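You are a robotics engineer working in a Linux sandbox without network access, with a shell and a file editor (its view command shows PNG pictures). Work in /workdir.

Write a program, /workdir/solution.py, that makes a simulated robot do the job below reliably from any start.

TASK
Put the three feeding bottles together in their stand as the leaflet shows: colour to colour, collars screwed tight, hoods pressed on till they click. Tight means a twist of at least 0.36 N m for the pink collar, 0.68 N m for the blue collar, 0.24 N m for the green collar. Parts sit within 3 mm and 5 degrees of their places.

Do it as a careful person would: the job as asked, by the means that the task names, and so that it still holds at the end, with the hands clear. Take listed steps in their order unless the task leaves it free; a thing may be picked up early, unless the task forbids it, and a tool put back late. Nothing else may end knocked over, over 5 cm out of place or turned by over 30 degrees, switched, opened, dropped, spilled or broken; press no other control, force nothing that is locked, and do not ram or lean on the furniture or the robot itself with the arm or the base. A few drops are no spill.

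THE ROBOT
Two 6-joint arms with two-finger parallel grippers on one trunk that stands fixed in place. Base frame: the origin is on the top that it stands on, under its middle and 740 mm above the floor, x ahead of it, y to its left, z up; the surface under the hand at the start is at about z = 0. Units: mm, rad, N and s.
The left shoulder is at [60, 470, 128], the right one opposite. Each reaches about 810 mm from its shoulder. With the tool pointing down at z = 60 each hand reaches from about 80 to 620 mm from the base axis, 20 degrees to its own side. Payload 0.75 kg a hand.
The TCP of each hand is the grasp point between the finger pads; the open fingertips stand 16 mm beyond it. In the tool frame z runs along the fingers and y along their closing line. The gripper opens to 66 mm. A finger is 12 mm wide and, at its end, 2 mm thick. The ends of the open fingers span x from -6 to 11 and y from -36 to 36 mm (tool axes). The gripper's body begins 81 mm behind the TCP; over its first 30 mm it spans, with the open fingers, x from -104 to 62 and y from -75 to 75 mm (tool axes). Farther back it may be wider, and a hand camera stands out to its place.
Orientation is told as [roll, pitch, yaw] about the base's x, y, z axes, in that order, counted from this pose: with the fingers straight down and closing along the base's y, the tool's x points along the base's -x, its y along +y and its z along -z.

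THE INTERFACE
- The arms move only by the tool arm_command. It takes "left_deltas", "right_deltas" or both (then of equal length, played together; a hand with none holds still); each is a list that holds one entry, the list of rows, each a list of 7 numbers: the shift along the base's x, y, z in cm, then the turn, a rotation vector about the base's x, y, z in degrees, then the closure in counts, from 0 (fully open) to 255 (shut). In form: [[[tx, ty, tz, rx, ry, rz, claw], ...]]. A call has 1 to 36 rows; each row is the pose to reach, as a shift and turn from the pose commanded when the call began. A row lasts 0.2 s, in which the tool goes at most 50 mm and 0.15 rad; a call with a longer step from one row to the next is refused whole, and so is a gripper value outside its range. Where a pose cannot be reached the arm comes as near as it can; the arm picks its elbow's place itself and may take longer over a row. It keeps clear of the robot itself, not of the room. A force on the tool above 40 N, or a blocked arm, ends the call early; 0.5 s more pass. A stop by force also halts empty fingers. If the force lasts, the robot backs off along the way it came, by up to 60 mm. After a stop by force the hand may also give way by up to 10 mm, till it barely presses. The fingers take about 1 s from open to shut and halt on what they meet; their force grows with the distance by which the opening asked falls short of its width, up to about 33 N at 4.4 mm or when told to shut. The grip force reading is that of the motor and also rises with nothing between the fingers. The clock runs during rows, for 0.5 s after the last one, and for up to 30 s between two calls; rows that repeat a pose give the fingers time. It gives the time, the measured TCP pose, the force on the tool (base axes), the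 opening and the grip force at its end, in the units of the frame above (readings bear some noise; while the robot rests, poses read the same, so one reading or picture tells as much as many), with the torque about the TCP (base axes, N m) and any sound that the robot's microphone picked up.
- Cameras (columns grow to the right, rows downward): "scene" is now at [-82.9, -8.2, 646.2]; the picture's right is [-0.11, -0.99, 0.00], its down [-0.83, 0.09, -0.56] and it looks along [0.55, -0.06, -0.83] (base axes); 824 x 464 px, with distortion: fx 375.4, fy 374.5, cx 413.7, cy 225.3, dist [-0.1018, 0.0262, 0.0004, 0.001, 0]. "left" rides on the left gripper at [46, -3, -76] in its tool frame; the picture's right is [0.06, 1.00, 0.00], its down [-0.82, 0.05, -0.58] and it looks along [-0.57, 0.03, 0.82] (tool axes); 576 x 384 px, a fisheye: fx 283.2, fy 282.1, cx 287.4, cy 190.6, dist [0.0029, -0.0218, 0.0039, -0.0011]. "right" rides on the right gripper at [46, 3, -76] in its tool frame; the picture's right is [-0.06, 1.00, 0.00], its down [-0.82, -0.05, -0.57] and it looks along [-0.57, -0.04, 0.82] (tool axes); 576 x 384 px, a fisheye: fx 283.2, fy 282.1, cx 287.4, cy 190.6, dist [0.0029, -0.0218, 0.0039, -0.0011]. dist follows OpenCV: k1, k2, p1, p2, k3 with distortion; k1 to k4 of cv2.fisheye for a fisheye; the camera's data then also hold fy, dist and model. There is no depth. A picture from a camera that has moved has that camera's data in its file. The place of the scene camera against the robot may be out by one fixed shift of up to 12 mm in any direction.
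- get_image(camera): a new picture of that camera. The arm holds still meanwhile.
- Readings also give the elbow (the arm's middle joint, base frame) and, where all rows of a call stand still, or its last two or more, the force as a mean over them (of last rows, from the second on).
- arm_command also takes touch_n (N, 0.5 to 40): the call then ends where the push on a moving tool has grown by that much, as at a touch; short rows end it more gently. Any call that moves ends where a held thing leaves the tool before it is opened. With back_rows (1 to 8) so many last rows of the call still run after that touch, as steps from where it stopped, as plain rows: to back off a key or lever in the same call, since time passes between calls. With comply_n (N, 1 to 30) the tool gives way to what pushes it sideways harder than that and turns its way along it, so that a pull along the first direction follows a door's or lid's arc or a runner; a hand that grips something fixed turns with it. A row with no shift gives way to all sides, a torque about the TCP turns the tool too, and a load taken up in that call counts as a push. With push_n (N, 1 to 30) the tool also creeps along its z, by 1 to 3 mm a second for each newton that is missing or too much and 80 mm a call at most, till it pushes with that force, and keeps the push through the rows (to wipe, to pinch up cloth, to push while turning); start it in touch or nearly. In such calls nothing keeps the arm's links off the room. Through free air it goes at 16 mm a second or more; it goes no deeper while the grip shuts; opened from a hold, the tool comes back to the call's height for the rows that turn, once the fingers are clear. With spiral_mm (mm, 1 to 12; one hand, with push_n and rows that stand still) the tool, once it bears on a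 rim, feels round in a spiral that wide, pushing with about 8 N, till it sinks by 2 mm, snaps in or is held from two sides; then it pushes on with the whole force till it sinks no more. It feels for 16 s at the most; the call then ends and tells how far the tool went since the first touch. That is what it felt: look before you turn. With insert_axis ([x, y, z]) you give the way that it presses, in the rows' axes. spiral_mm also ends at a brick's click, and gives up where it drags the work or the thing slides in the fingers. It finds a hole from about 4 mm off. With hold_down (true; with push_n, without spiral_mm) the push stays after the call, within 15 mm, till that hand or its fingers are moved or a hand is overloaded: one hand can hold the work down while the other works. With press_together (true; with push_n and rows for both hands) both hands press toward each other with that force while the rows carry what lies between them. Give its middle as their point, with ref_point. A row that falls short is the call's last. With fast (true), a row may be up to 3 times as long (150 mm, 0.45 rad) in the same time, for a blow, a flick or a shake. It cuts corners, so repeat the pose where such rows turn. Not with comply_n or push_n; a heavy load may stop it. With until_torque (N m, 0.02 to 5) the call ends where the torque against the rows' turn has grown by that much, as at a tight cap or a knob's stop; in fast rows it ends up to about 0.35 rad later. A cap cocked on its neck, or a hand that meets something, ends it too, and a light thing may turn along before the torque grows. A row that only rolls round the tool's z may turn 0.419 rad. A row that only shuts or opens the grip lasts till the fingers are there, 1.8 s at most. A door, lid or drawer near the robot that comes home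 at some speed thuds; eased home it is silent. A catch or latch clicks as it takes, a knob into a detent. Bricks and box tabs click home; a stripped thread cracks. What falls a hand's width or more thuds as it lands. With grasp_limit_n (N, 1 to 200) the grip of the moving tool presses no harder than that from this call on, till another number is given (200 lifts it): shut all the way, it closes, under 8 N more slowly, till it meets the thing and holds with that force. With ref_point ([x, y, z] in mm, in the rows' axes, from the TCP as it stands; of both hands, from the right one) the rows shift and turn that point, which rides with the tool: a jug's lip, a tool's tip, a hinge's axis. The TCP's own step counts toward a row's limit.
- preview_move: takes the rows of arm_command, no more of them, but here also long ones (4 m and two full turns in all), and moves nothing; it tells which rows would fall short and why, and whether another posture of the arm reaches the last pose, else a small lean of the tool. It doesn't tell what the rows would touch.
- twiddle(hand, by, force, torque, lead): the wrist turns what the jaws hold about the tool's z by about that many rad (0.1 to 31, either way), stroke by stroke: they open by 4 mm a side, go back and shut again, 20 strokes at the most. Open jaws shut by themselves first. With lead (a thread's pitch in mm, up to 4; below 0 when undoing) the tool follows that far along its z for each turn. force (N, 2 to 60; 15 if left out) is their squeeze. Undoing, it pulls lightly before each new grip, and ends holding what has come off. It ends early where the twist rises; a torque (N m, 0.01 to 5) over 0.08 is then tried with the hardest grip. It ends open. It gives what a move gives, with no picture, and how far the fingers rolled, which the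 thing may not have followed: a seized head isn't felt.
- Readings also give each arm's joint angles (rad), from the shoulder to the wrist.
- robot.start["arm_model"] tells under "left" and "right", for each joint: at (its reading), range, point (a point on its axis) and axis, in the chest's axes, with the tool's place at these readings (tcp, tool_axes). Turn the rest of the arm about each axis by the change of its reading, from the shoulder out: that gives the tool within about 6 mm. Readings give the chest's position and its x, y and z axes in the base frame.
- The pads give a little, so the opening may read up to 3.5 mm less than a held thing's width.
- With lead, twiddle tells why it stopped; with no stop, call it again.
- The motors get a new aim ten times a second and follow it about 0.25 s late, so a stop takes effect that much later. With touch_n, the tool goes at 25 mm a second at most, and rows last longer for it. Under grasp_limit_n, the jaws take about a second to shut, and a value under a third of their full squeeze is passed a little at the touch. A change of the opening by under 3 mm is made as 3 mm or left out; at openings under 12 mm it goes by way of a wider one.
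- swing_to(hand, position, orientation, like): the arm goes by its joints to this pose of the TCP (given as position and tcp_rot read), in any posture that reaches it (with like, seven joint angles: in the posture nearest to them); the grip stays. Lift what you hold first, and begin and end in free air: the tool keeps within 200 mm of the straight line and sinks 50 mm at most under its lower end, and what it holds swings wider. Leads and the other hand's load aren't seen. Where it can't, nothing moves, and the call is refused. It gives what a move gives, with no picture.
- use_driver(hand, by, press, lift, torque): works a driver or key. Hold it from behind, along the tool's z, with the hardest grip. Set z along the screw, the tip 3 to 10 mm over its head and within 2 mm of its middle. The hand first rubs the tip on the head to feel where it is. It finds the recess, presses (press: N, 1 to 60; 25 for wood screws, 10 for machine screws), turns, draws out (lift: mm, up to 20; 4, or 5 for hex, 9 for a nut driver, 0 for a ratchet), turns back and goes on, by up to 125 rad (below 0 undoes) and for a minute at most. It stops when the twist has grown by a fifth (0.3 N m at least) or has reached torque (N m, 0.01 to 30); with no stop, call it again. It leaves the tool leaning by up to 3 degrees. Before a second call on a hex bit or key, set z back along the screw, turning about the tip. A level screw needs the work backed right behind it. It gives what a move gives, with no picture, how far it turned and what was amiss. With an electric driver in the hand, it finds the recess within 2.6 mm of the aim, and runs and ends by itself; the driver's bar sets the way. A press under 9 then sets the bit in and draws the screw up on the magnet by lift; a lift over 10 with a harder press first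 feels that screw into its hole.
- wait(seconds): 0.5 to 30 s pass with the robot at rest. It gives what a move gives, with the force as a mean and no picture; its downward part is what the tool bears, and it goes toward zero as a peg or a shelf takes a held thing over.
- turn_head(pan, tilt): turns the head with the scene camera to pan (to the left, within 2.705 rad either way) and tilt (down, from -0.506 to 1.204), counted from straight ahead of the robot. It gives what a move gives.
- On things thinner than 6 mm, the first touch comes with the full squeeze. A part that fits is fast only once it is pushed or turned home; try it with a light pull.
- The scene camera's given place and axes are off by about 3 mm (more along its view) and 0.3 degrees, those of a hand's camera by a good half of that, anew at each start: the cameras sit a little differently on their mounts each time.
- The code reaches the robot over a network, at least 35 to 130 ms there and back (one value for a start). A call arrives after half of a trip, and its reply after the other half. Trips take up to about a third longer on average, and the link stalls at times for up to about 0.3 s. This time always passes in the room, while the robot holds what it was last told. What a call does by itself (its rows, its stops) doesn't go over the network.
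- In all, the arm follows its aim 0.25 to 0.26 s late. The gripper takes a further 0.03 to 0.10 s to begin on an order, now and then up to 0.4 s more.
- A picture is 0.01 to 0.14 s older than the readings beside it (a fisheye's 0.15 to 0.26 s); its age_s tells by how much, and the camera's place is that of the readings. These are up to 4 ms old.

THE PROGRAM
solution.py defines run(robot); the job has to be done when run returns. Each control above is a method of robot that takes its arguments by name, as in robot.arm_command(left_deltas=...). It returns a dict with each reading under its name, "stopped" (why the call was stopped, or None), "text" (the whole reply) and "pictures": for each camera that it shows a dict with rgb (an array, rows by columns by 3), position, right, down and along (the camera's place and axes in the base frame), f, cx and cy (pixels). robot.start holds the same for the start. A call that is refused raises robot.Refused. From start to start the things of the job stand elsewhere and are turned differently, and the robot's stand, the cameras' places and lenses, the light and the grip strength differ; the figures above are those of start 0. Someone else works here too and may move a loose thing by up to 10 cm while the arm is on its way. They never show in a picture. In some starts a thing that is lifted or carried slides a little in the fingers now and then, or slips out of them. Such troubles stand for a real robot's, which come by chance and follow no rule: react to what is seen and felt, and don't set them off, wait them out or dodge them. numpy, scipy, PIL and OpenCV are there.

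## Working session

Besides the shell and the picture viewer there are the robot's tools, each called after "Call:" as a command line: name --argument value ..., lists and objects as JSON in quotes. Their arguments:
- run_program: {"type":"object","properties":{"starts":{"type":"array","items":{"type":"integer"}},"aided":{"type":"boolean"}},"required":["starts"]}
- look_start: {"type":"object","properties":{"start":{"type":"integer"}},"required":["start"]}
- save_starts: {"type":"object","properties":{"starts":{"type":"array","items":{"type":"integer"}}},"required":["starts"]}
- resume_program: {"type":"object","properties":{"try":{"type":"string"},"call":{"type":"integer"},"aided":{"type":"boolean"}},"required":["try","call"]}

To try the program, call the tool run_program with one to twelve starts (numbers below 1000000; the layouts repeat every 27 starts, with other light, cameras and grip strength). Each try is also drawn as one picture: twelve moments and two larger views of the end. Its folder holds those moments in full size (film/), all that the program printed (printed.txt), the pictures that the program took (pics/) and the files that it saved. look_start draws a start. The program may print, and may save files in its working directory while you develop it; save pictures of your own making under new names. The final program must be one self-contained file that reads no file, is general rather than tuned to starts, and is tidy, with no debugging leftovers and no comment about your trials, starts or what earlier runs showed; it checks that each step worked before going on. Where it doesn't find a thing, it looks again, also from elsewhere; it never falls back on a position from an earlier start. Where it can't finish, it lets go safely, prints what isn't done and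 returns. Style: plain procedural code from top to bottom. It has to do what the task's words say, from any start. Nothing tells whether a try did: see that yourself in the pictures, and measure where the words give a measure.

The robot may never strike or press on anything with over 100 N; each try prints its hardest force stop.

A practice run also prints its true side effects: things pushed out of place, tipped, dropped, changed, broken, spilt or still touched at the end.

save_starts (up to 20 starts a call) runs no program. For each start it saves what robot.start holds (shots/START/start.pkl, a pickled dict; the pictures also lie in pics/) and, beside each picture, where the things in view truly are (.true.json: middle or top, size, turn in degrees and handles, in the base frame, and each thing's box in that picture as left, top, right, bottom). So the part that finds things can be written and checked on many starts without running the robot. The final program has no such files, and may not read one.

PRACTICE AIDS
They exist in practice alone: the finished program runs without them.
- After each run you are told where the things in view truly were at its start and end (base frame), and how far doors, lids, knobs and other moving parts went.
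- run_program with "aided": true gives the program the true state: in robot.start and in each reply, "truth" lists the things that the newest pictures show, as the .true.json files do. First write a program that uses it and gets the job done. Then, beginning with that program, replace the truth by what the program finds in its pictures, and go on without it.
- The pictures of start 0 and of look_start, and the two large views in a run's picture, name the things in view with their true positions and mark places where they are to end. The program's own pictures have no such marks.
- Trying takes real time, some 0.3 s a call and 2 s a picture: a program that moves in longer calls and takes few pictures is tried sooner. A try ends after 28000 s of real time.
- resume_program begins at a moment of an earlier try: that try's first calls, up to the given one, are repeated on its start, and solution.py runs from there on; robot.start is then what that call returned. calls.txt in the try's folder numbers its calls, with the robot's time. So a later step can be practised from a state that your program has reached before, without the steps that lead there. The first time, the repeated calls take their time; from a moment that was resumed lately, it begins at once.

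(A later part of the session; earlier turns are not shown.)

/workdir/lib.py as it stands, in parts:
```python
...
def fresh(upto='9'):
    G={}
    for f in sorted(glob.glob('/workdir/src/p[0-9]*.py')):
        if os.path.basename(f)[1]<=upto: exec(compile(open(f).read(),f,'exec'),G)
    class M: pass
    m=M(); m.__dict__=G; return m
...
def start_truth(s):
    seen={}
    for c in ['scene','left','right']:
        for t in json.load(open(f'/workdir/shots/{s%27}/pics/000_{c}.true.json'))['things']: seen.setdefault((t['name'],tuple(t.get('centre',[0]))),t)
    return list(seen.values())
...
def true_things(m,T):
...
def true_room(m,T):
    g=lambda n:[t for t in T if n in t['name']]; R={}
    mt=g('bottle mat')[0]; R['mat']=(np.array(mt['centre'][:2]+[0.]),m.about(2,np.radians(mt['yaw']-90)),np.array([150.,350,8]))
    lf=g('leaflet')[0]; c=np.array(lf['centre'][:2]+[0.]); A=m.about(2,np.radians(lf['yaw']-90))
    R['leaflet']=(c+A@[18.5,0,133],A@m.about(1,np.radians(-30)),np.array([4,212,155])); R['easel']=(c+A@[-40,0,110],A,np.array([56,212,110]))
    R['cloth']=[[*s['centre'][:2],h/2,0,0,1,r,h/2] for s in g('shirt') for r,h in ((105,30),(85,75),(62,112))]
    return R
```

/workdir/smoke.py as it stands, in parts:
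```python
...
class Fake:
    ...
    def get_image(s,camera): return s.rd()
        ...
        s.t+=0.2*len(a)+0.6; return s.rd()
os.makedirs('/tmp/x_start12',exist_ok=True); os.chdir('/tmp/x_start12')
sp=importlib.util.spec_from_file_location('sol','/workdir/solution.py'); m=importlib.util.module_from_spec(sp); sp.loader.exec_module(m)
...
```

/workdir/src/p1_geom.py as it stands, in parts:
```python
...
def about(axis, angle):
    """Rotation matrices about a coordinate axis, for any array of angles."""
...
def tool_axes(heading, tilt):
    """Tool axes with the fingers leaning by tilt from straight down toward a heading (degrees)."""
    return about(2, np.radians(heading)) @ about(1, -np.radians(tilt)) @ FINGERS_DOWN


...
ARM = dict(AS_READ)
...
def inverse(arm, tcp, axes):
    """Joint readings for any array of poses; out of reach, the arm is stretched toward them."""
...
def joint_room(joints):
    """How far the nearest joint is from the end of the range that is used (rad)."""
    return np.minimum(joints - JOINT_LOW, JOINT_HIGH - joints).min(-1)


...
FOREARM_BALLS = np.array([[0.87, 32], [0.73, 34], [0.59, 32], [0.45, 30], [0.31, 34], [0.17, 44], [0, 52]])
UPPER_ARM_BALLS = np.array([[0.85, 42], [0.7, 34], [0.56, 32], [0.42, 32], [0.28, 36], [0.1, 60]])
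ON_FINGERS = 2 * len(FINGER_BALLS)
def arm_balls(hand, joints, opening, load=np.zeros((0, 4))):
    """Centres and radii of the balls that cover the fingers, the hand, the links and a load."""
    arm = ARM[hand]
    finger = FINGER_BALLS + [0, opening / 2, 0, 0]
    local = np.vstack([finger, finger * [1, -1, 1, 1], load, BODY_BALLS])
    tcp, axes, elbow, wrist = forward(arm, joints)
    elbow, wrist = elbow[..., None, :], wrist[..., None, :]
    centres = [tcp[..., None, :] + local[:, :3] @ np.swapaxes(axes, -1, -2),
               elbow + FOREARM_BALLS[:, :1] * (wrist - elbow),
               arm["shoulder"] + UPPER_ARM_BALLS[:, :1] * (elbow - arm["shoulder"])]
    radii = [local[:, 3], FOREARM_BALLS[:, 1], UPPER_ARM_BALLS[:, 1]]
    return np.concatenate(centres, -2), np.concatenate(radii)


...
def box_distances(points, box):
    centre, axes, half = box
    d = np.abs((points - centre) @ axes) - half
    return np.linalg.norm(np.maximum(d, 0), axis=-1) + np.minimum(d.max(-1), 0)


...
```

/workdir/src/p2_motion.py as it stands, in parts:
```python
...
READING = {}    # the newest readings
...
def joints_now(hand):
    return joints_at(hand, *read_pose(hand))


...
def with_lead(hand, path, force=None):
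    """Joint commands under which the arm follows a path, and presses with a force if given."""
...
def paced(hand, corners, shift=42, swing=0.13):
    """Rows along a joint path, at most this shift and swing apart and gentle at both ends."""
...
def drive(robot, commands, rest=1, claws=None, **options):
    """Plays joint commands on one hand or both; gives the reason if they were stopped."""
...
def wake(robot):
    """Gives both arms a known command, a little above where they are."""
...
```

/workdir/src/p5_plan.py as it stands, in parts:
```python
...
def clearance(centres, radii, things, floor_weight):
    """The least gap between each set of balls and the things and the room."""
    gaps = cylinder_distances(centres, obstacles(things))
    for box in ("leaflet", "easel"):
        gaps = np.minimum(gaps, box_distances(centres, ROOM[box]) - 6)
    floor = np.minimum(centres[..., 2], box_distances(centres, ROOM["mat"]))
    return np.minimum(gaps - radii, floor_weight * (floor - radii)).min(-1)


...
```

View /workdir/runs/018_start13/film/09_45s.png

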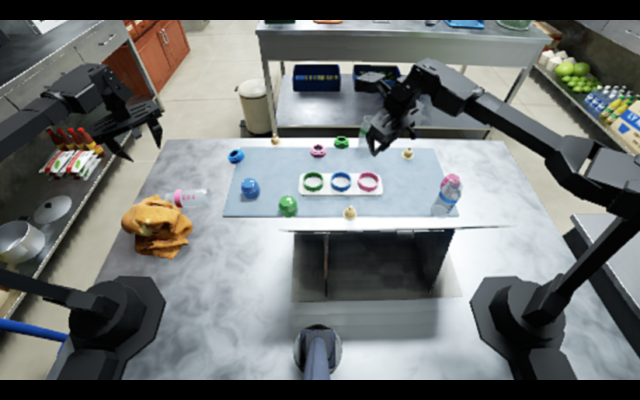

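```bash
cd /workdir; sed -i 's/^JOINT_HIGH = .*/JOINT_HIGH = np.array([2.6, 1.18, 2.8, 2.6, 2.08, 2.75])/' src/p1_geom.py; cat > /tmp/q.py <<'E'
import sys; sys.path.insert(0,'/workdir')
from why import *
m=fresh('5'); T=start_truth(13); m.THINGS[:]=true_things(m,T); m.ROOM.update(true_room(m,T))
for pos in [(545,-85),(535,-60),(535,-110),(535,-140),(530,-170)]:
    foot=np.array([*pos,18.]); print(pos)
    for h,z,tilts in (('right',125,[18,25,32,39,46]),):
        for t in tilts:
            he=np.arange(-20,121,10.); ax=m.tool_axes(he,t+0*he); q=m.inverse(m.ARM[h],foot+z*m.UP-ax@m.GRIP_POINT,ax); C,r=m.arm_balls(h,q,66)
            lf=np.minimum(m.box_distances(C,m.ROOM['leaflet']),m.box_distances(C,m.ROOM['easel']))-r
            print('   ',t,' '.join('%d:%d/%d'%(a,g.min(),g.argmin()) for a,g,ok in zip(he,lf,m.joint_room(q)>0) if ok))
E
python3 /tmp/q.py; python3 why.py | head -40 | grep -v left
```

```text
(545, -85)
    18 30:-18/39 40:-17/39 50:-20/39
    25 0:-19/40 10:-15/39 20:-13/39 30:-9/39 40:-6/39 50:-2/39 60:0/39 70:1/39 80:-10/39
    32 -10:-23/39 0:-20/39 10:-17/39 20:-13/39 30:-8/39 40:-2/39 50:1/39 60:5/39 70:8/39 80:10/39 90:-3/39
    39 -20:-32/40 -10:-26/39 0:-23/39 10:-18/39 20:-9/39 30:-1/39 40:3/39 50:7/39 60:10/39 70:13/39 80:16/39 90:11/39 100:-6/39
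    46 -20:-33/39 -10:-29/39 0:-23/39 10:-12/39 20:-2/39 30:5/39 40:10/39 50:13/39 60:15/39 70:18/39 80:21/39 90:21/40 100:4/39
(535, -60)
    18 
    25 10:-22/40 20:-17/39 30:-15/39 40:-12/39 50:-9/39 60:-6/39 70:-9/39
    32 -10:-34/40 0:-25/39 10:-22/39 20:-19/39 30:-15/39 40:-10/39 50:-6/39 60:-2/39 70:0/39 80:2/39 90:-15/39
    39 -10:-32/39 0:-28/39 10:-25/39 20:-18/39 30:-11/39 40:-5/39 50:-1/39 60:2/39 70:6/39 80:8/39 90:3/39
    46 -20:-42/40 -10:-34/39 0:-30/39 10:-21/39 20:-11/39 30:-3/39 40:2/39 50:5/39 60:7/39 70:10/39 80:13/39 90:14/39 100:-4/39
(535, -110)
    18 -10:-17/40 0:-12/39 10:-10/39 20:-8/39 30:-5/39 40:-3/39 50:0/39 60:1/39 70:2/39 80:-4/39
    25 -20:-20/40 -10:-17/39 0:-15/39 10:-12/39 20:-7/39 30:-3/39 40:0/39 50:4/39 60:7/39 70:9/39 80:11/39 90:6/39 100:-9/39
    32 -20:-22/39 -10:-20/39 0:-17/39 10:-9/39 20:-1/39 30:4/39 40:8/39 50:11/39 60:13/39 70:15/39 80:17/39 90:17/40 100:5/39
    39 -20:-26/39 -10:-23/39 0:-13/39 10:-2/39 20:6/39 30:13/39 40:17/39 50:19/39 60:20/39 70:21/39 80:23/39 90:24/40 100:16/39 110:0/39
    46 -20:-29/39 -10:-21/39 0:-8/39 10:4/39 20:14/39 30:20/39 40:25/39 50:26/39 60:26/39 70:26/39 80:28/39 90:29/40 100:23/39 110:6/39
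(535, -140)
    18 -20:-11/39 -10:-9/39 0:-6/39 10:-3/39 20:0/39 30:2/39 40:5/39 50:8/39 60:10/39 70:12/39 80:13/39 90:9/39 100:-1/39
    25 -20:-14/39 -10:-12/39 0:-7/39 10:-1/39 20:3/39 30:8/39 40:11/39 50:14/39 60:16/39 70:18/39 80:20/39 90:20/40 100:13/39 110:-2/39
    32 -20:-18/39 -10:-13/39 0:-3/39 10:5/39 20:12/39 30:17/39 40:21/39 50:23/39 60:24/39 70:24/39 80:26/39 90:26/40 100:23/39 110:7/39
    39 -20:-21/39 -10:-9/39 0:2/39 10:13/39 20:21/39 30:27/39 40:30/39 50:31/39 60:31/39 70:31/39 80:31/39 90:32/40 100:30/40 110:15/39
    46 -20:-21/39 -10:-6/39 0:7/39 10:19/39 20:28/39 30:34/39 40:37/39 50:38/39 60:37/39 70:36/39 80:36/39 90:37/40 100:35/40 110:21/39
(530, -170)
    18 -20:-3/39 -10:0/39 0:2/39 10:6/39 20:10/39 30:13/39 40:15/39 50:17/39 60:19/39 70:20/39 80:21/39 90:22/39 100:21/40 110:13/39 120:1/39
    25 -20:-7/39 -10:0/39 0:6/39 10:13/39 20:18/39 30:22/39 40:25/39 50:26/39 60:27/39 70:27/39 80:28/39 90:29/39 100:27/40 110:21/39 120:7/39
    32 -20:-7/39 -10:3/39 0:13/39 10:21/39 20:28/39 30:32/39 40:35/39 50:35/39 60:35/39 70:35/39 80:34/39 90:35/39 100:33/40 110:28/39 120:13/39
    39 -20:-5/39 -10:7/39 0:19/39 10:29/39 20:36/39 30:40/40 40:43/40 50:43/40 60:43/39 70:41/39 80:40/39 90:40/40 100:38/40 110:33/39 120:18/39
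    46 -20:-4/39 -10:10/39 0:24/39 10:35/39 20:41/40 30:46/40 40:48/40 50:48/40 60:48/40 70:47/40 80:45/39 90:45/40 100:43/40 110:37/39 120:23/39
--- 8 green collar [673. -30.  17.] 11 leaflet [218.4 -36.1 133. ]
   right tilt 63.0 head 40.0 room [ 6.  7. 11.] elbow 0.67 leaf 40 ball 37 floor 5.1 ball 10 things 13
   right tilt 65.5 head 22.5 room [ 6.  8. 11.] elbow 0.67 leaf 12 ball 37 floor 5.6 ball 0 things 26
   right tilt 63.0 head 27.5 room [6. 5. 8.] elbow 0.65 leaf 20 ball 37 floor 4.7 ball 0 things 40
--- 15 green collar [655. -45.  20.] 0 leaflet [ 217.4 -118.4  133. ]
   right tilt 55.5 head 65.0 room [ 5. 34.  9.] elbow 0.66 leaf 11 ball 38 floor 4.3 ball 0 things 10
   right tilt 58.0 head 65.0 room [ 7. 34. 15.] elbow 0.72 leaf 11 ball 38 floor 4.5 ball 0 things 6
   right tilt 58.0 head 67.5 room [ 4. 31.  9.] elbow 0.65 leaf 15 ball 38 floor 4.5 ball 0 things 6
--- 23 latex teat [670. -19.  26.] 18 leaflet [221.5 -69.  133. ]
   right tilt 73.0 head 45.0 room [ 6. 11. 13.] elbow 0.72 leaf 42 ball 38 floor 6.7 ball 25 things 20
   right tilt 75.5 head 45.0 room [ 8.  9. 15.] elbow 0.77 leaf 42 ball 38 floor 2.3 ball 25 things 19
   right tilt 73.0 head 22.5 room [ 5.  8. 11.] elbow 0.65 leaf 12 ball 38 floor 13.5 ball 25 things 48
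--- 0 latex teat [665. -15.  27.] 27 leaflet [216.5 -29.  133. ]
   right tilt 88.0 head 20.0 room [ 9. 11. 16.] elbow 0.78 leaf 13 ball 37 floor 3.8 ball 25 things 13
   right tilt 85.5 head 20.0 room [ 8. 10. 14.] elbow 0.74 leaf 14 ball 37 floor 8.2 ball 25 things 19
   right tilt 80.5 head 22.5 room [ 7.  8. 12.] elbow 0.67 leaf 21 ball 37 floor 13.5 ball 10 things 23
--- 17 pink collar [655.  53.  19.] 17 leaflet [223.5 -36.6 133. ]
   right tilt 80.5 head 35.0 room [-14. -12. -14.] elbow 0.39 leaf 12 ball 37 floor -9.6 ball 25 things -2
   right tilt 80.5 head 40.0 room [-13. -11.  -8.] elbow 0.43 leaf 21 ball 37 floor -11.1 ball 25 things -5
   right tilt 80.5 head 42.5 room [-13.  -6.  -7.] elbow 0.43 leaf 24 ball 37 floor -12.0 ball 25 things -7
0 [198.0, -30.0] 93.0 | 1 [195.0, -86.0] 95.0 | 2 [201.0, 72.0] 92.0 | 3 [196.0, -7.0] 90.0 | 4 [194.0, -102.0] 92.0 | 5 [201.0, -130.0] 89.0 | 6 [205.0, -54.0] 87.0 | 7 [197.0, -10.0] 89.0 | 8 [200.0, -38.0] 96.0 | 9 [197.0, -69.0] 88.0 | 10 [203.0, -17.0] 92.0 | 11 [210.0, -22.0] 88.0 | 12 [203.0, 2.0] 91.0 | 13 [209.0, -145.0] 91.0 | 14 [205.0, 91.0] 98.0 | 15 [199.0, -120.0] 95.0 | 16 [193.0, 9.0] 97.0 | 17 [205.0, -36.0] 88.0 | 18 [211.0, 34.0] 90.0 | 19 [195.0, 35.0] 86.0 | 20 [199.0, -36.0] 83.0 | 21 [197.0, -40.0] 92.0 | 22 [200.0, -30.0] 95.0 | 23 [203.0, -68.0] 87.0 | 24 [198.0, 18.0] 88.0 | 25 [198.0, -7.0] 91.0 | 26 [198.0, -35.0] 90.0 | 
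```

```bash
cd /workdir; cat > solution.py <<'E'
import sys,os,pickle; sys.path.insert(0,'/workdir')
exec(open('/workdir/src/p1_geom.py').read()); exec(open('/workdir/src/p2_motion.py').read())
np.set_printoptions(precision=1,suppress=True,linewidth=200)
def run(robot):
    sys.stdout=open('out.txt','w',buffering=1)
    r=robot; wake(r); h='right'; d=np.radians
    def Q(w,s): return np.array([d(w),d(s),d(75-s),0,1.2,0.])
    def go(w,s,pic):
        st=drive(r,{h:with_lead(h,paced(h,[joints_now(h),Q(w,s)]))})
        T=[(t['centre'],t['yaw'],t['tilt']) for t in r.get_image(camera='scene')['truth'] if 'leaflet' in t['name']] if pic else ''
        print(w,s,np.degrees(joints_now(h)[:3]),READING[h+'_force'],T,st); return st
    if os.getcwd().endswith('start13'):
        go(51,12,1)
        for s in np.arange(22,48,1.5):
            if go(51,s,1): break
    else:
        go(20,12,1); go(20,44,1)
        for w in np.arange(26,52,1.5):
            if go(w,44,1): break
E
sed -i 's#/tmp/x_start12#/tmp/x_start13#g' smoke.py; python3 smoke.py | tail -5
```

```text
51 43.0 [51.3 42.5 31. ] [-0.1, 0.1, -0.3] [] None
51 44.5 [50.7 44.  29.5] [-0.1, 0.1, -0.3] [] None
51 46.0 [51.3 45.5 28. ] [-0.1, 0.1, -0.3] [] None
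51 47.5 [50.7 47.  26.5] [-0.1, 0.1, -0.3] [] None
 24.59999999999999
```

Call:
run_program --starts '[13,40]' --aided true

```text
start 13: the program ran to its end; ended at 29 s after 40 calls; force stops 0; side effects: bottle set leaflet is still touched; picture: runs/019_start13/film.png
truly, at the start (base frame, mm): bottle stand middle [467.0, -70.0, 24.0], turned 90.0 degrees; pink feeding bottle middle [403.0, 389.0, 27.0], turned 5.0 degrees; latex teat middle [602.0, -310.0, 31.0], turned 90.0 degrees; blue feeding bottle middle [366.0, -360.0, 71.0], turned -69.0 degrees; latex teat middle [353.0, -91.0, 31.0], turned 153.0 degrees; green feeding bottle middle [646.0, -167.0, 71.0], turned 155.0 degrees; latex teat middle [675.0, 155.0, 23.0], turned 17.0 degrees; pink collar middle [619.0, 0.0, 20.0], turned -66.0 degrees; pink hood middle [459.0, -416.0, 32.0], turned -15.0 degrees; blue collar middle [592.0, 283.0, 19.0], turned -104.0 degrees; blue hood middle [440.0, 206.0, 32.0], turned 30.0 degrees; green collar middle [665.0, -83.0, 17.0], turned 91.0 degrees; green hood middle [373.0, 86.0, 32.0], turned -105.0 degrees; bottle leaflet middle [209.0, -145.0, 133.0], turned 91.0 degrees; bottle mat middle [502.0, -70.0, 4.0], turned 90.0 degrees; orange t-shirt middle [313.0, 459.0, 31.0], its own corners (two of the hem, then the upper outer ends) [[317.0, 379.0, 1.0], [310.0, 451.0, 1.0], [410.0, 508.0, 1.0], [236.0, 403.0, 1.0]], the middle of its top edge [336.0, 542.0, 5.0], 20% lying open
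truly, at the end (base frame, mm): bottle stand middle [467.0, -70.0, 24.0], turned 90.0 degrees; pink feeding bottle middle [403.0, 389.0, 27.0], turned 5.0 degrees; latex teat middle [602.0, -310.0, 31.0], turned 90.0 degrees; blue feeding bottle middle [366.0, -360.0, 71.0], turned -69.0 degrees; latex teat middle [353.0, -91.0, 31.0], turned 153.0 degrees; green feeding bottle middle [646.0, -167.0, 71.0], turned 155.0 degrees; latex teat middle [675.0, 155.0, 23.0], turned 17.0 degrees; pink collar middle [619.0, 0.0, 20.0], turned -66.0 degrees; pink hood middle [459.0, -416.0, 32.0], turned -15.0 degrees; blue collar middle [592.0, 283.0, 19.0], turned -104.0 degrees; blue hood middle [440.0, 206.0, 32.0], turned 30.0 degrees; green collar middle [665.0, -83.0, 17.0], turned 91.0 degrees; green hood middle [373.0, 86.0, 32.0], turned -105.0 degrees; bottle mat middle [502.0, -70.0, 4.0], turned 90.0 degrees; bottle leaflet middle [234.0, -97.0, 133.0], turned 94.0 degrees; orange t-shirt middle [313.0, 459.0, 31.0], its own corners (two of the hem, then the upper outer ends) [[317.0, 379.0, 1.0], [310.0, 451.0, 1.0], [410.0, 508.0, 1.0], [236.0, 403.0, 1.0]], the middle of its top edge [336.0, 542.0, 5.0], 20% lying open

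start 40: the program ran to its end; ended at 30 s after 42 calls; force stops 0; side effects: none; picture: runs/019_start40/film.png
truly, at the start (base frame, mm): bottle stand middle [467.0, -70.0, 24.0], turned 90.0 degrees; pink feeding bottle middle [403.0, 389.0, 27.0], turned 5.0 degrees; latex teat middle [602.0, -310.0, 31.0], turned 90.0 degrees; blue feeding bottle middle [366.0, -360.0, 71.0], turned -69.0 degrees; latex teat middle [353.0, -91.0, 31.0], turned 153.0 degrees; green feeding bottle middle [646.0, -167.0, 71.0], turned 155.0 degrees; latex teat middle [675.0, 155.0, 23.0], turned 17.0 degrees; pink collar middle [619.0, 0.0, 20.0], turned -66.0 degrees; pink hood middle [459.0, -416.0, 32.0], turned -15.0 degrees; blue collar middle [592.0, 283.0, 19.0], turned -104.0 degrees; blue hood middle [440.0, 206.0, 32.0], turned 30.0 degrees; green collar middle [665.0, -83.0, 17.0], turned 91.0 degrees; green hood middle [373.0, 86.0, 32.0], turned -105.0 degrees; bottle leaflet middle [209.0, -145.0, 133.0], turned 91.0 degrees; bottle mat middle [502.0, -70.0, 4.0], turned 90.0 degrees; orange t-shirt middle [313.0, 459.0, 31.0], its own corners (two of the hem, then the upper outer ends) [[317.0, 379.0, 1.0], [310.0, 451.0, 1.0], [410.0, 508.0, 1.0], [236.0, 403.0, 1.0]], the middle of its top edge [336.0, 542.0, 5.0], 20% lying open
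truly, at the end (base frame, mm): bottle stand middle [467.0, -70.0, 24.0], turned 90.0 degrees; pink feeding bottle middle [403.0, 389.0, 27.0], turned 5.0 degrees; latex teat middle [602.0, -310.0, 31.0], turned 90.0 degrees; blue feeding bottle middle [366.0, -360.0, 71.0], turned -69.0 degrees; latex teat middle [353.0, -91.0, 31.0], turned 153.0 degrees; green feeding bottle middle [646.0, -167.0, 71.0], turned 155.0 degrees; latex teat middle [675.0, 155.0, 23.0], turned 17.0 degrees; pink collar middle [619.0, 0.0, 20.0], turned -66.0 degrees; pink hood middle [459.0, -416.0, 32.0], turned -15.0 degrees; blue collar middle [592.0, 283.0, 19.0], turned -104.0 degrees; blue hood middle [440.0, 206.0, 32.0], turned 30.0 degrees; green collar middle [665.0, -83.0, 17.0], turned 91.0 degrees; green hood middle [373.0, 86.0, 32.0], turned -105.0 degrees; bottle mat middle [502.0, -70.0, 4.0], turned 90.0 degrees; bottle leaflet middle [199.0, -132.0, 133.0], turned 87.0 degrees; orange t-shirt middle [313.0, 459.0, 31.0], its own corners (two of the hem, then the upper outer ends) [[317.0, 379.0, 1.0], [310.0, 451.0, 1.0], [410.0, 508.0, 1.0], [236.0, 403.0, 1.0]], the middle of its top edge [336.0, 542.0, 5.0], 20% lying open
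```

```bash
cd /workdir; cat runs/019_start13/out.txt runs/019_start40/out.txt | cut -c1-160
```

```text
51 12 [51.  12.1 63. ] [-3.8, -4.5, -4.5] [([209.0, -145.0, 133.0], 91.0, 0)] None
51 22.0 [51.  22.6 52.1] [-3.9, -5.7, -3.8] [([209.0, -145.0, 133.0], 91.0, 0)] None
51 23.5 [50.9 23.7 51.3] [-5.0, -6.4, -3.1] [([209.0, -145.0, 133.0], 91.0, 0)] None
51 25.0 [51.  24.9 50.4] [-5.6, -6.8, -3.3] [([209.0, -145.0, 133.0], 91.0, 0)] None
51 26.5 [51.  26.6 48.4] [-4.9, -7.1, -4.3] [([209.0, -145.0, 133.0], 91.0, 0)] None
51 28.0 [50.9 28.3 46.2] [-5.0, -7.3, -5.3] [([209.0, -145.0, 133.0], 91.0, 0)] None
51 29.5 [51.  29.6 45.4] [-6.1, -7.6, -4.3] [([209.0, -145.0, 133.0], 91.0, 0)] None
51 31.0 [51.  31.1 43.8] [-4.6, -7.3, -3.6] [([209.0, -145.0, 133.0], 91.0, 0)] None
51 32.5 [51.  32.4 42.8] [-5.9, -7.6, -3.5] [([209.0, -145.0, 133.0], 91.0, 0)] None
51 34.0 [51.  33.8 41.4] [-5.8, -7.3, -4.5] [([209.0, -145.0, 133.0], 91.0, 0)] None
51 35.5 [51.  35.5 39.7] [-7.0, -7.6, -4.2] [([209.0, -145.0, 133.0], 91.0, 0)] None
51 37.0 [50.9 37.1 37.9] [-5.4, -8.4, -3.7] [([209.0, -145.0, 133.0], 91.0, 0)] None
51 38.5 [50.9 38.5 36.5] [-6.4, -8.8, -4.3] [([209.0, -145.0, 133.0], 91.0, 0)] None
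51 40.0 [50.9 40.1 34.4] [-7.4, -9.5, -3.6] [([211.0, -142.0, 133.0], 91.0, 0)] None
51 41.5 [50.9 41.5 33.3] [-5.5, -6.3, -1.0] [([214.0, -135.0, 133.0], 91.0, 0)] None
51 43.0 [50.9 42.5 31.4] [-11.0, -12.9, -4.0] [([214.0, -135.0, 133.0], 91.0, 0)] None
51 44.5 [51.  44.1 30.1] [-2.3, -3.3, 0.8] [([233.0, -101.0, 133.0], 94.0, 0)] None
51 46.0 [51.  44.9 29. ] [-3.2, -4.8, 1.4] [([233.0, -99.0, 133.0], 94.0, 0)] None
51 47.5 [51.1 45.6 27.1] [-15.0, -19.3, -4.6] [([234.0, -97.0, 133.0], 94.0, 0)] None
20 12 [19.8 12.  62.7] [0.0, 0.0, -3.0] [([209.0, -145.0, 133.0], 91.0, 0)] None
20 44 [19.9 44.  31.2] [-9.9, -3.8, -3.9] [([209.0, -145.0, 133.0], 91.0, 0)] None
26.0 44 [26.1 44.3 30.9] [-3.3, -2.3, 0.1] [([209.0, -145.0, 133.0], 91.0, 0)] None
27.5 44 [27.6 44.2 30.1] [2.9, 1.6, -1.2] [([209.0, -145.0, 133.0], 91.0, 0)] None
29.0 44 [29.1 43.9 31.5] [6.0, 3.3, 1.2] [([209.0, -145.0, 133.0], 91.0, 0)] None
30.5 44 [30.6 44.2 30.7] [-3.5, -3.1, -0.4] [([209.0, -145.0, 133.0], 91.0, 0)] None
32.0 44 [32.1 44.3 31. ] [7.4, 4.3, 1.1] [([209.0, -145.0, 133.0], 91.0, 0)] None
33.5 44 [33.6 43.8 31.2] [-3.6, -2.9, -3.0] [([209.0, -145.0, 133.0], 91.0, 0)] None
35.0 44 [35.1 44.  31.1] [-8.6, -6.6, -3.2] [([209.0, -145.0, 133.0], 91.0, 0)] None
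36.5 44 [36.7 44.4 30.5] [-6.5, -5.1, -3.1] [([209.0, -145.0, 133.0], 91.0, 0)] None
38.0 44 [38.1 44.2 31.2] [9.9, 6.9, 2.4] [([209.0, -145.0, 133.0], 91.0, 0)] None
39.5 44 [39.5 43.7 30.5] [4.6, 3.8, 1.1] [([209.0, -145.0, 133.0], 91.0, 0)] None
41.0 44 [41.1 44.  31.6] [-5.1, -4.8, -2.4] [([209.0, -145.0, 133.0], 91.0, 0)] None
42.5 44 [42.6 44.2 31.1] [2.2, 1.0, 0.8] [([208.0, -142.0, 133.0], 90.0, 0)] None
44.0 44 [44.  44.1 30.8] [2.7, 2.9, -0.6] [([206.0, -141.0, 133.0], 90.0, 0)] None
45.5 44 [45.5 44.1 31.1] [6.1, 7.4, 1.2] [([205.0, -139.0, 133.0], 89.0, 0)] None
47.0 44 [47.  43.7 31.3] [0.8, -1.4, -2.4] [([203.0, -138.0, 133.0], 89.0, 0)] None
48.5 44 [48.6 43.9 31. ] [-3.0, -3.9, -1.1] [([202.0, -135.0, 133.0], 88.0, 0)] None
50.0 44 [50.1 44.1 30.9] [-4.9, -7.5, -1.8] [([200.0, -134.0, 133.0], 88.0, 0)] None
51.5 44 [51.6 44.1 31.1] [7.2, 10.3, 2.4] [([199.0, -132.0, 133.0], 87.0, 0)] None
```

```bash
cd /workdir; python3 - <<'E'
s=open('src/p1_geom.py').read()
s=s.replace("UPPER_ARM_BALLS = np.array([[0.85, 42], [0.7, 34], [0.56, 32], [0.42, 32], [0.28, 36], [0.1, 60]])","UPPER_ARM_BALLS = np.array([[295, 38], [260, 27], [230, 26], [200, 26], [170, 26], [135, 28], [40, 60]])")
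s=s.replace('''    elbow, wrist = elbow[..., None, :], wrist[..., None, :]
''','''    elbow, wrist = elbow[..., None, :], wrist[..., None, :]
    q = np.moveaxis(joints + arm["offset"], -1, 0)
    bar = (arm["foot"] @ about(2, arm["sense"] * q[0]) @ about(1, q[1]))[..., None, :, 2]
''')
s=s.replace('''arm["shoulder"] + UPPER_ARM_BALLS[:, :1] * (elbow - arm["shoulder"])]''','''arm["shoulder"] + UPPER_ARM_BALLS[:, :1] * bar]''')
open('src/p1_geom.py','w').write(s)
s=open('src/p5_plan.py').read()
s=s.replace("box_distances(centres, ROOM[box]) - 6","box_distances(centres, ROOM[box]) - 4")
open('src/p5_plan.py','w').write(s)
E
timeout 570 python3 tp.py | sed 's/array//g; s/ t [0-9.]*//g' | cut -c1-330
```

```text
0 15 try 0 [450.  60.] 10 | green collar shut [359. -78.] 0 -> (([525., 255.]), 0) link 12.2 left [('l', 11, 110, 28), ('l', 18, 110, 24), ('l', 32, 85, 17)]
1 15 try 0 [460. -60.] 0 | latex teat foot [388. -49.] 0 -> (([ 510., -300.]), 0) link 12.1 right [('r', 4, 110, 26), ('r', 25, 110, 25), ('r', 32, 70, 21)]
2 15 try 0 [450. -85.] 20 | blue bottle shut [ 519. -469.] 90 -> (([ 615., -330.]), 0) link 13.6 right [('r', 4, 110, 19), ('r', 11, 110, 20), ('r', 25, 60, 27)]
3 15 try 0 [450. -85.] 10 link 13.6 right [('r', 25, 110, 23), ('r', 11, 110, 23), ('r', 25, 70, 23)]
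4 15 try 3 [450. 110.] -10 | pink bottle foot [444. 156.] 0 -> (([570., -45.]), 0) | green collar shut [ 359. -222.] 0 -> (([ 393.5, -330. ]), 90) link 0.0 None [('l', 18, 110, 24), ('l', 32, 105, 26), ('l', 25, 85, 18)]
5 15 try 3 [ 460. -110.] 0 link 15.0 right [('r', 18, 110, 25), ('r', 11, 110, 24), ('r', 25, 85, 15)]
6 15 try 0 [450. -60.] -10 | green collar foot [363. -64.] 0 -> (([ 495., -330.]), 0) | green hood shut [448. 182.] 0 -> (([510. , 170.8]), 90) link 13.5 right [('r', 11, 110, 28), ('r', 18, 110, 24), ('r', 32, 85, 17)]
7 15 try 1 [450.  60.] -10 link 12.4 left [('l', 4, 110, 21), ('l', 18, 110, 23), ('l', 32, 60, 26)]
8 15 try 0 [460. -60.] -10 | green collar shut [673. -30.] 11 -> (([ 405. , -281.5]), 90) | green hood foot [371. -33.] 0 -> (([ 465., -345.]), 0) link 14.9 right [('r', 4, 110, 27), ('r', 25, 110, 24), ('r', 32, 80, 15)]
9 15 try 0 [460. -60.] 0 link 13.5 right [('r', 4, 110, 26), ('r', 25, 110, 25), ('r', 32, 70, 21)]
10 15 try 1 [450. -85.] 10 | green collar foot [437. -46.] 0 -> (([465., 135.]), 0) link 15.0 right [('r', 4, 110, 24), ('r', 11, 110, 23), ('r', 25, 70, 23)]
11 15 try 0 [450. -60.] -10 | green hood shut [367. 131.] 0 -> (([615. ,  95.8]), 90) link 15.0 right [('r', 11, 110, 28), ('r', 18, 110, 24), ('r', 32, 85, 17)]
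12 15 try 1 [450. -35.] -10 link 12.9 right [('r', 11, 110, 21), ('r', 25, 110, 25), ('r', 32, 85, 19)]
13 15 try 2 [450. -60.] -10 | latex teat foot [353. -91.] 0 -> (([ 480., -300.]), 0) | green hood shut [373.  86.] 0 -> (([540. , 125.8]), 90) link 9.4 right [('r', 11, 110, 27), ('r', 25, 110, 24), ('r', 32, 80, 17)]
14 15 try 0 [460.  60.] 0 link 14.5 left [('l', 4, 110, 24), ('l', 25, 110, 25), ('l', 32, 70, 21)]
15 15 try 0 [460. -60.] -10 | green collar shut [655. -45.] 0 -> (([ 600., -255.]), 0) link 14.0 right [('r', 4, 110, 27), ('r', 25, 110, 24), ('r', 32, 80, 15)]
16 15 try 0 [450.  35.] 10 | latex teat shut [647.  16.] 0 -> (([ 480., -330.]), 0) link 12.0 left [('l', 18, 110, 27), ('l', 25, 110, 26), ('l', 32, 85, 19)]
17 15 try 0 [450.  60.] 10 | latex teat foot [375.  95.] 0 -> (([ 390., -240.]), 0) | green collar shut [ 541. -216.] 0 -> (([ 393.5, -330. ]), 90) link 12.2 left [('l', 11, 110, 28), ('l', 18, 110, 24), ('l', 32, 85, 17)]
18 15 try 0 [450. -60.] 10 link 15.0 right [('r', 11, 110, 23), ('r', 25, 110, 25), ('r', 32, 60, 26)]
19 15 try 0 [450. -60.] 10 | pink bottle shut [502. 440.] 90 -> (([390., 285.]), 0) | latex teat foot [ 366. -120.] 0 -> (([ 555., -330.]), 0) link 13.5 right [('r', 11, 110, 24), ('r', 25, 110, 25), ('r', 32, 60, 26)]
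20 15 try 3 [460.  60.] -10 link 12.0 left [('l', 32, 110, 23), ('l', 25, 110, 25), ('l', 32, 60, 25)]
21 15 try 0 [450. -60.] 10 link 12.1 right [('r', 11, 110, 24), ('r', 25, 110, 25), ('r', 32, 60, 26)]
22 15 try 0 [460. -85.] 0 | latex teat foot [376. -49.] 0 -> (([ 465., -300.]), 0) | green collar shut [634.  -5.] 0 -> (([ 390., -375.]), 0) | green hood shut [374. 105.] 0 -> (([630., 240.]), 0) link 15.0 right [('r', 4, 110, 27), ('r', 18, 110, 25), ('r', 32, 75, 19)]
23 15 try 0 [450. -60.] -10 | latex teat shut [670. -19.] 18 -> (([ 540. , -367.6]), 101) | green hood shut [370. 124.] 0 -> (([ 390., -375.]), 0) link 15.0 right [('r', 11, 110, 28), ('r', 18, 110, 24), ('r', 32, 85, 17)]
24 15 try 0 [450. -60.] 10 link 15.0 right [('r', 25, 110, 23), ('r', 25, 110, 25), ('r', 32, 60, 26)]
25 15 try 0 [460. -60.] 0 link 13.5 right [('r', 18, 110, 26), ('r', 25, 110, 25), ('r', 32, 70, 21)]
26 15 try 0 [460.  60.] 0 link 12.0 left [('l', 4, 110, 26), ('l', 25, 110, 25), ('l', 32, 70, 21)]
```

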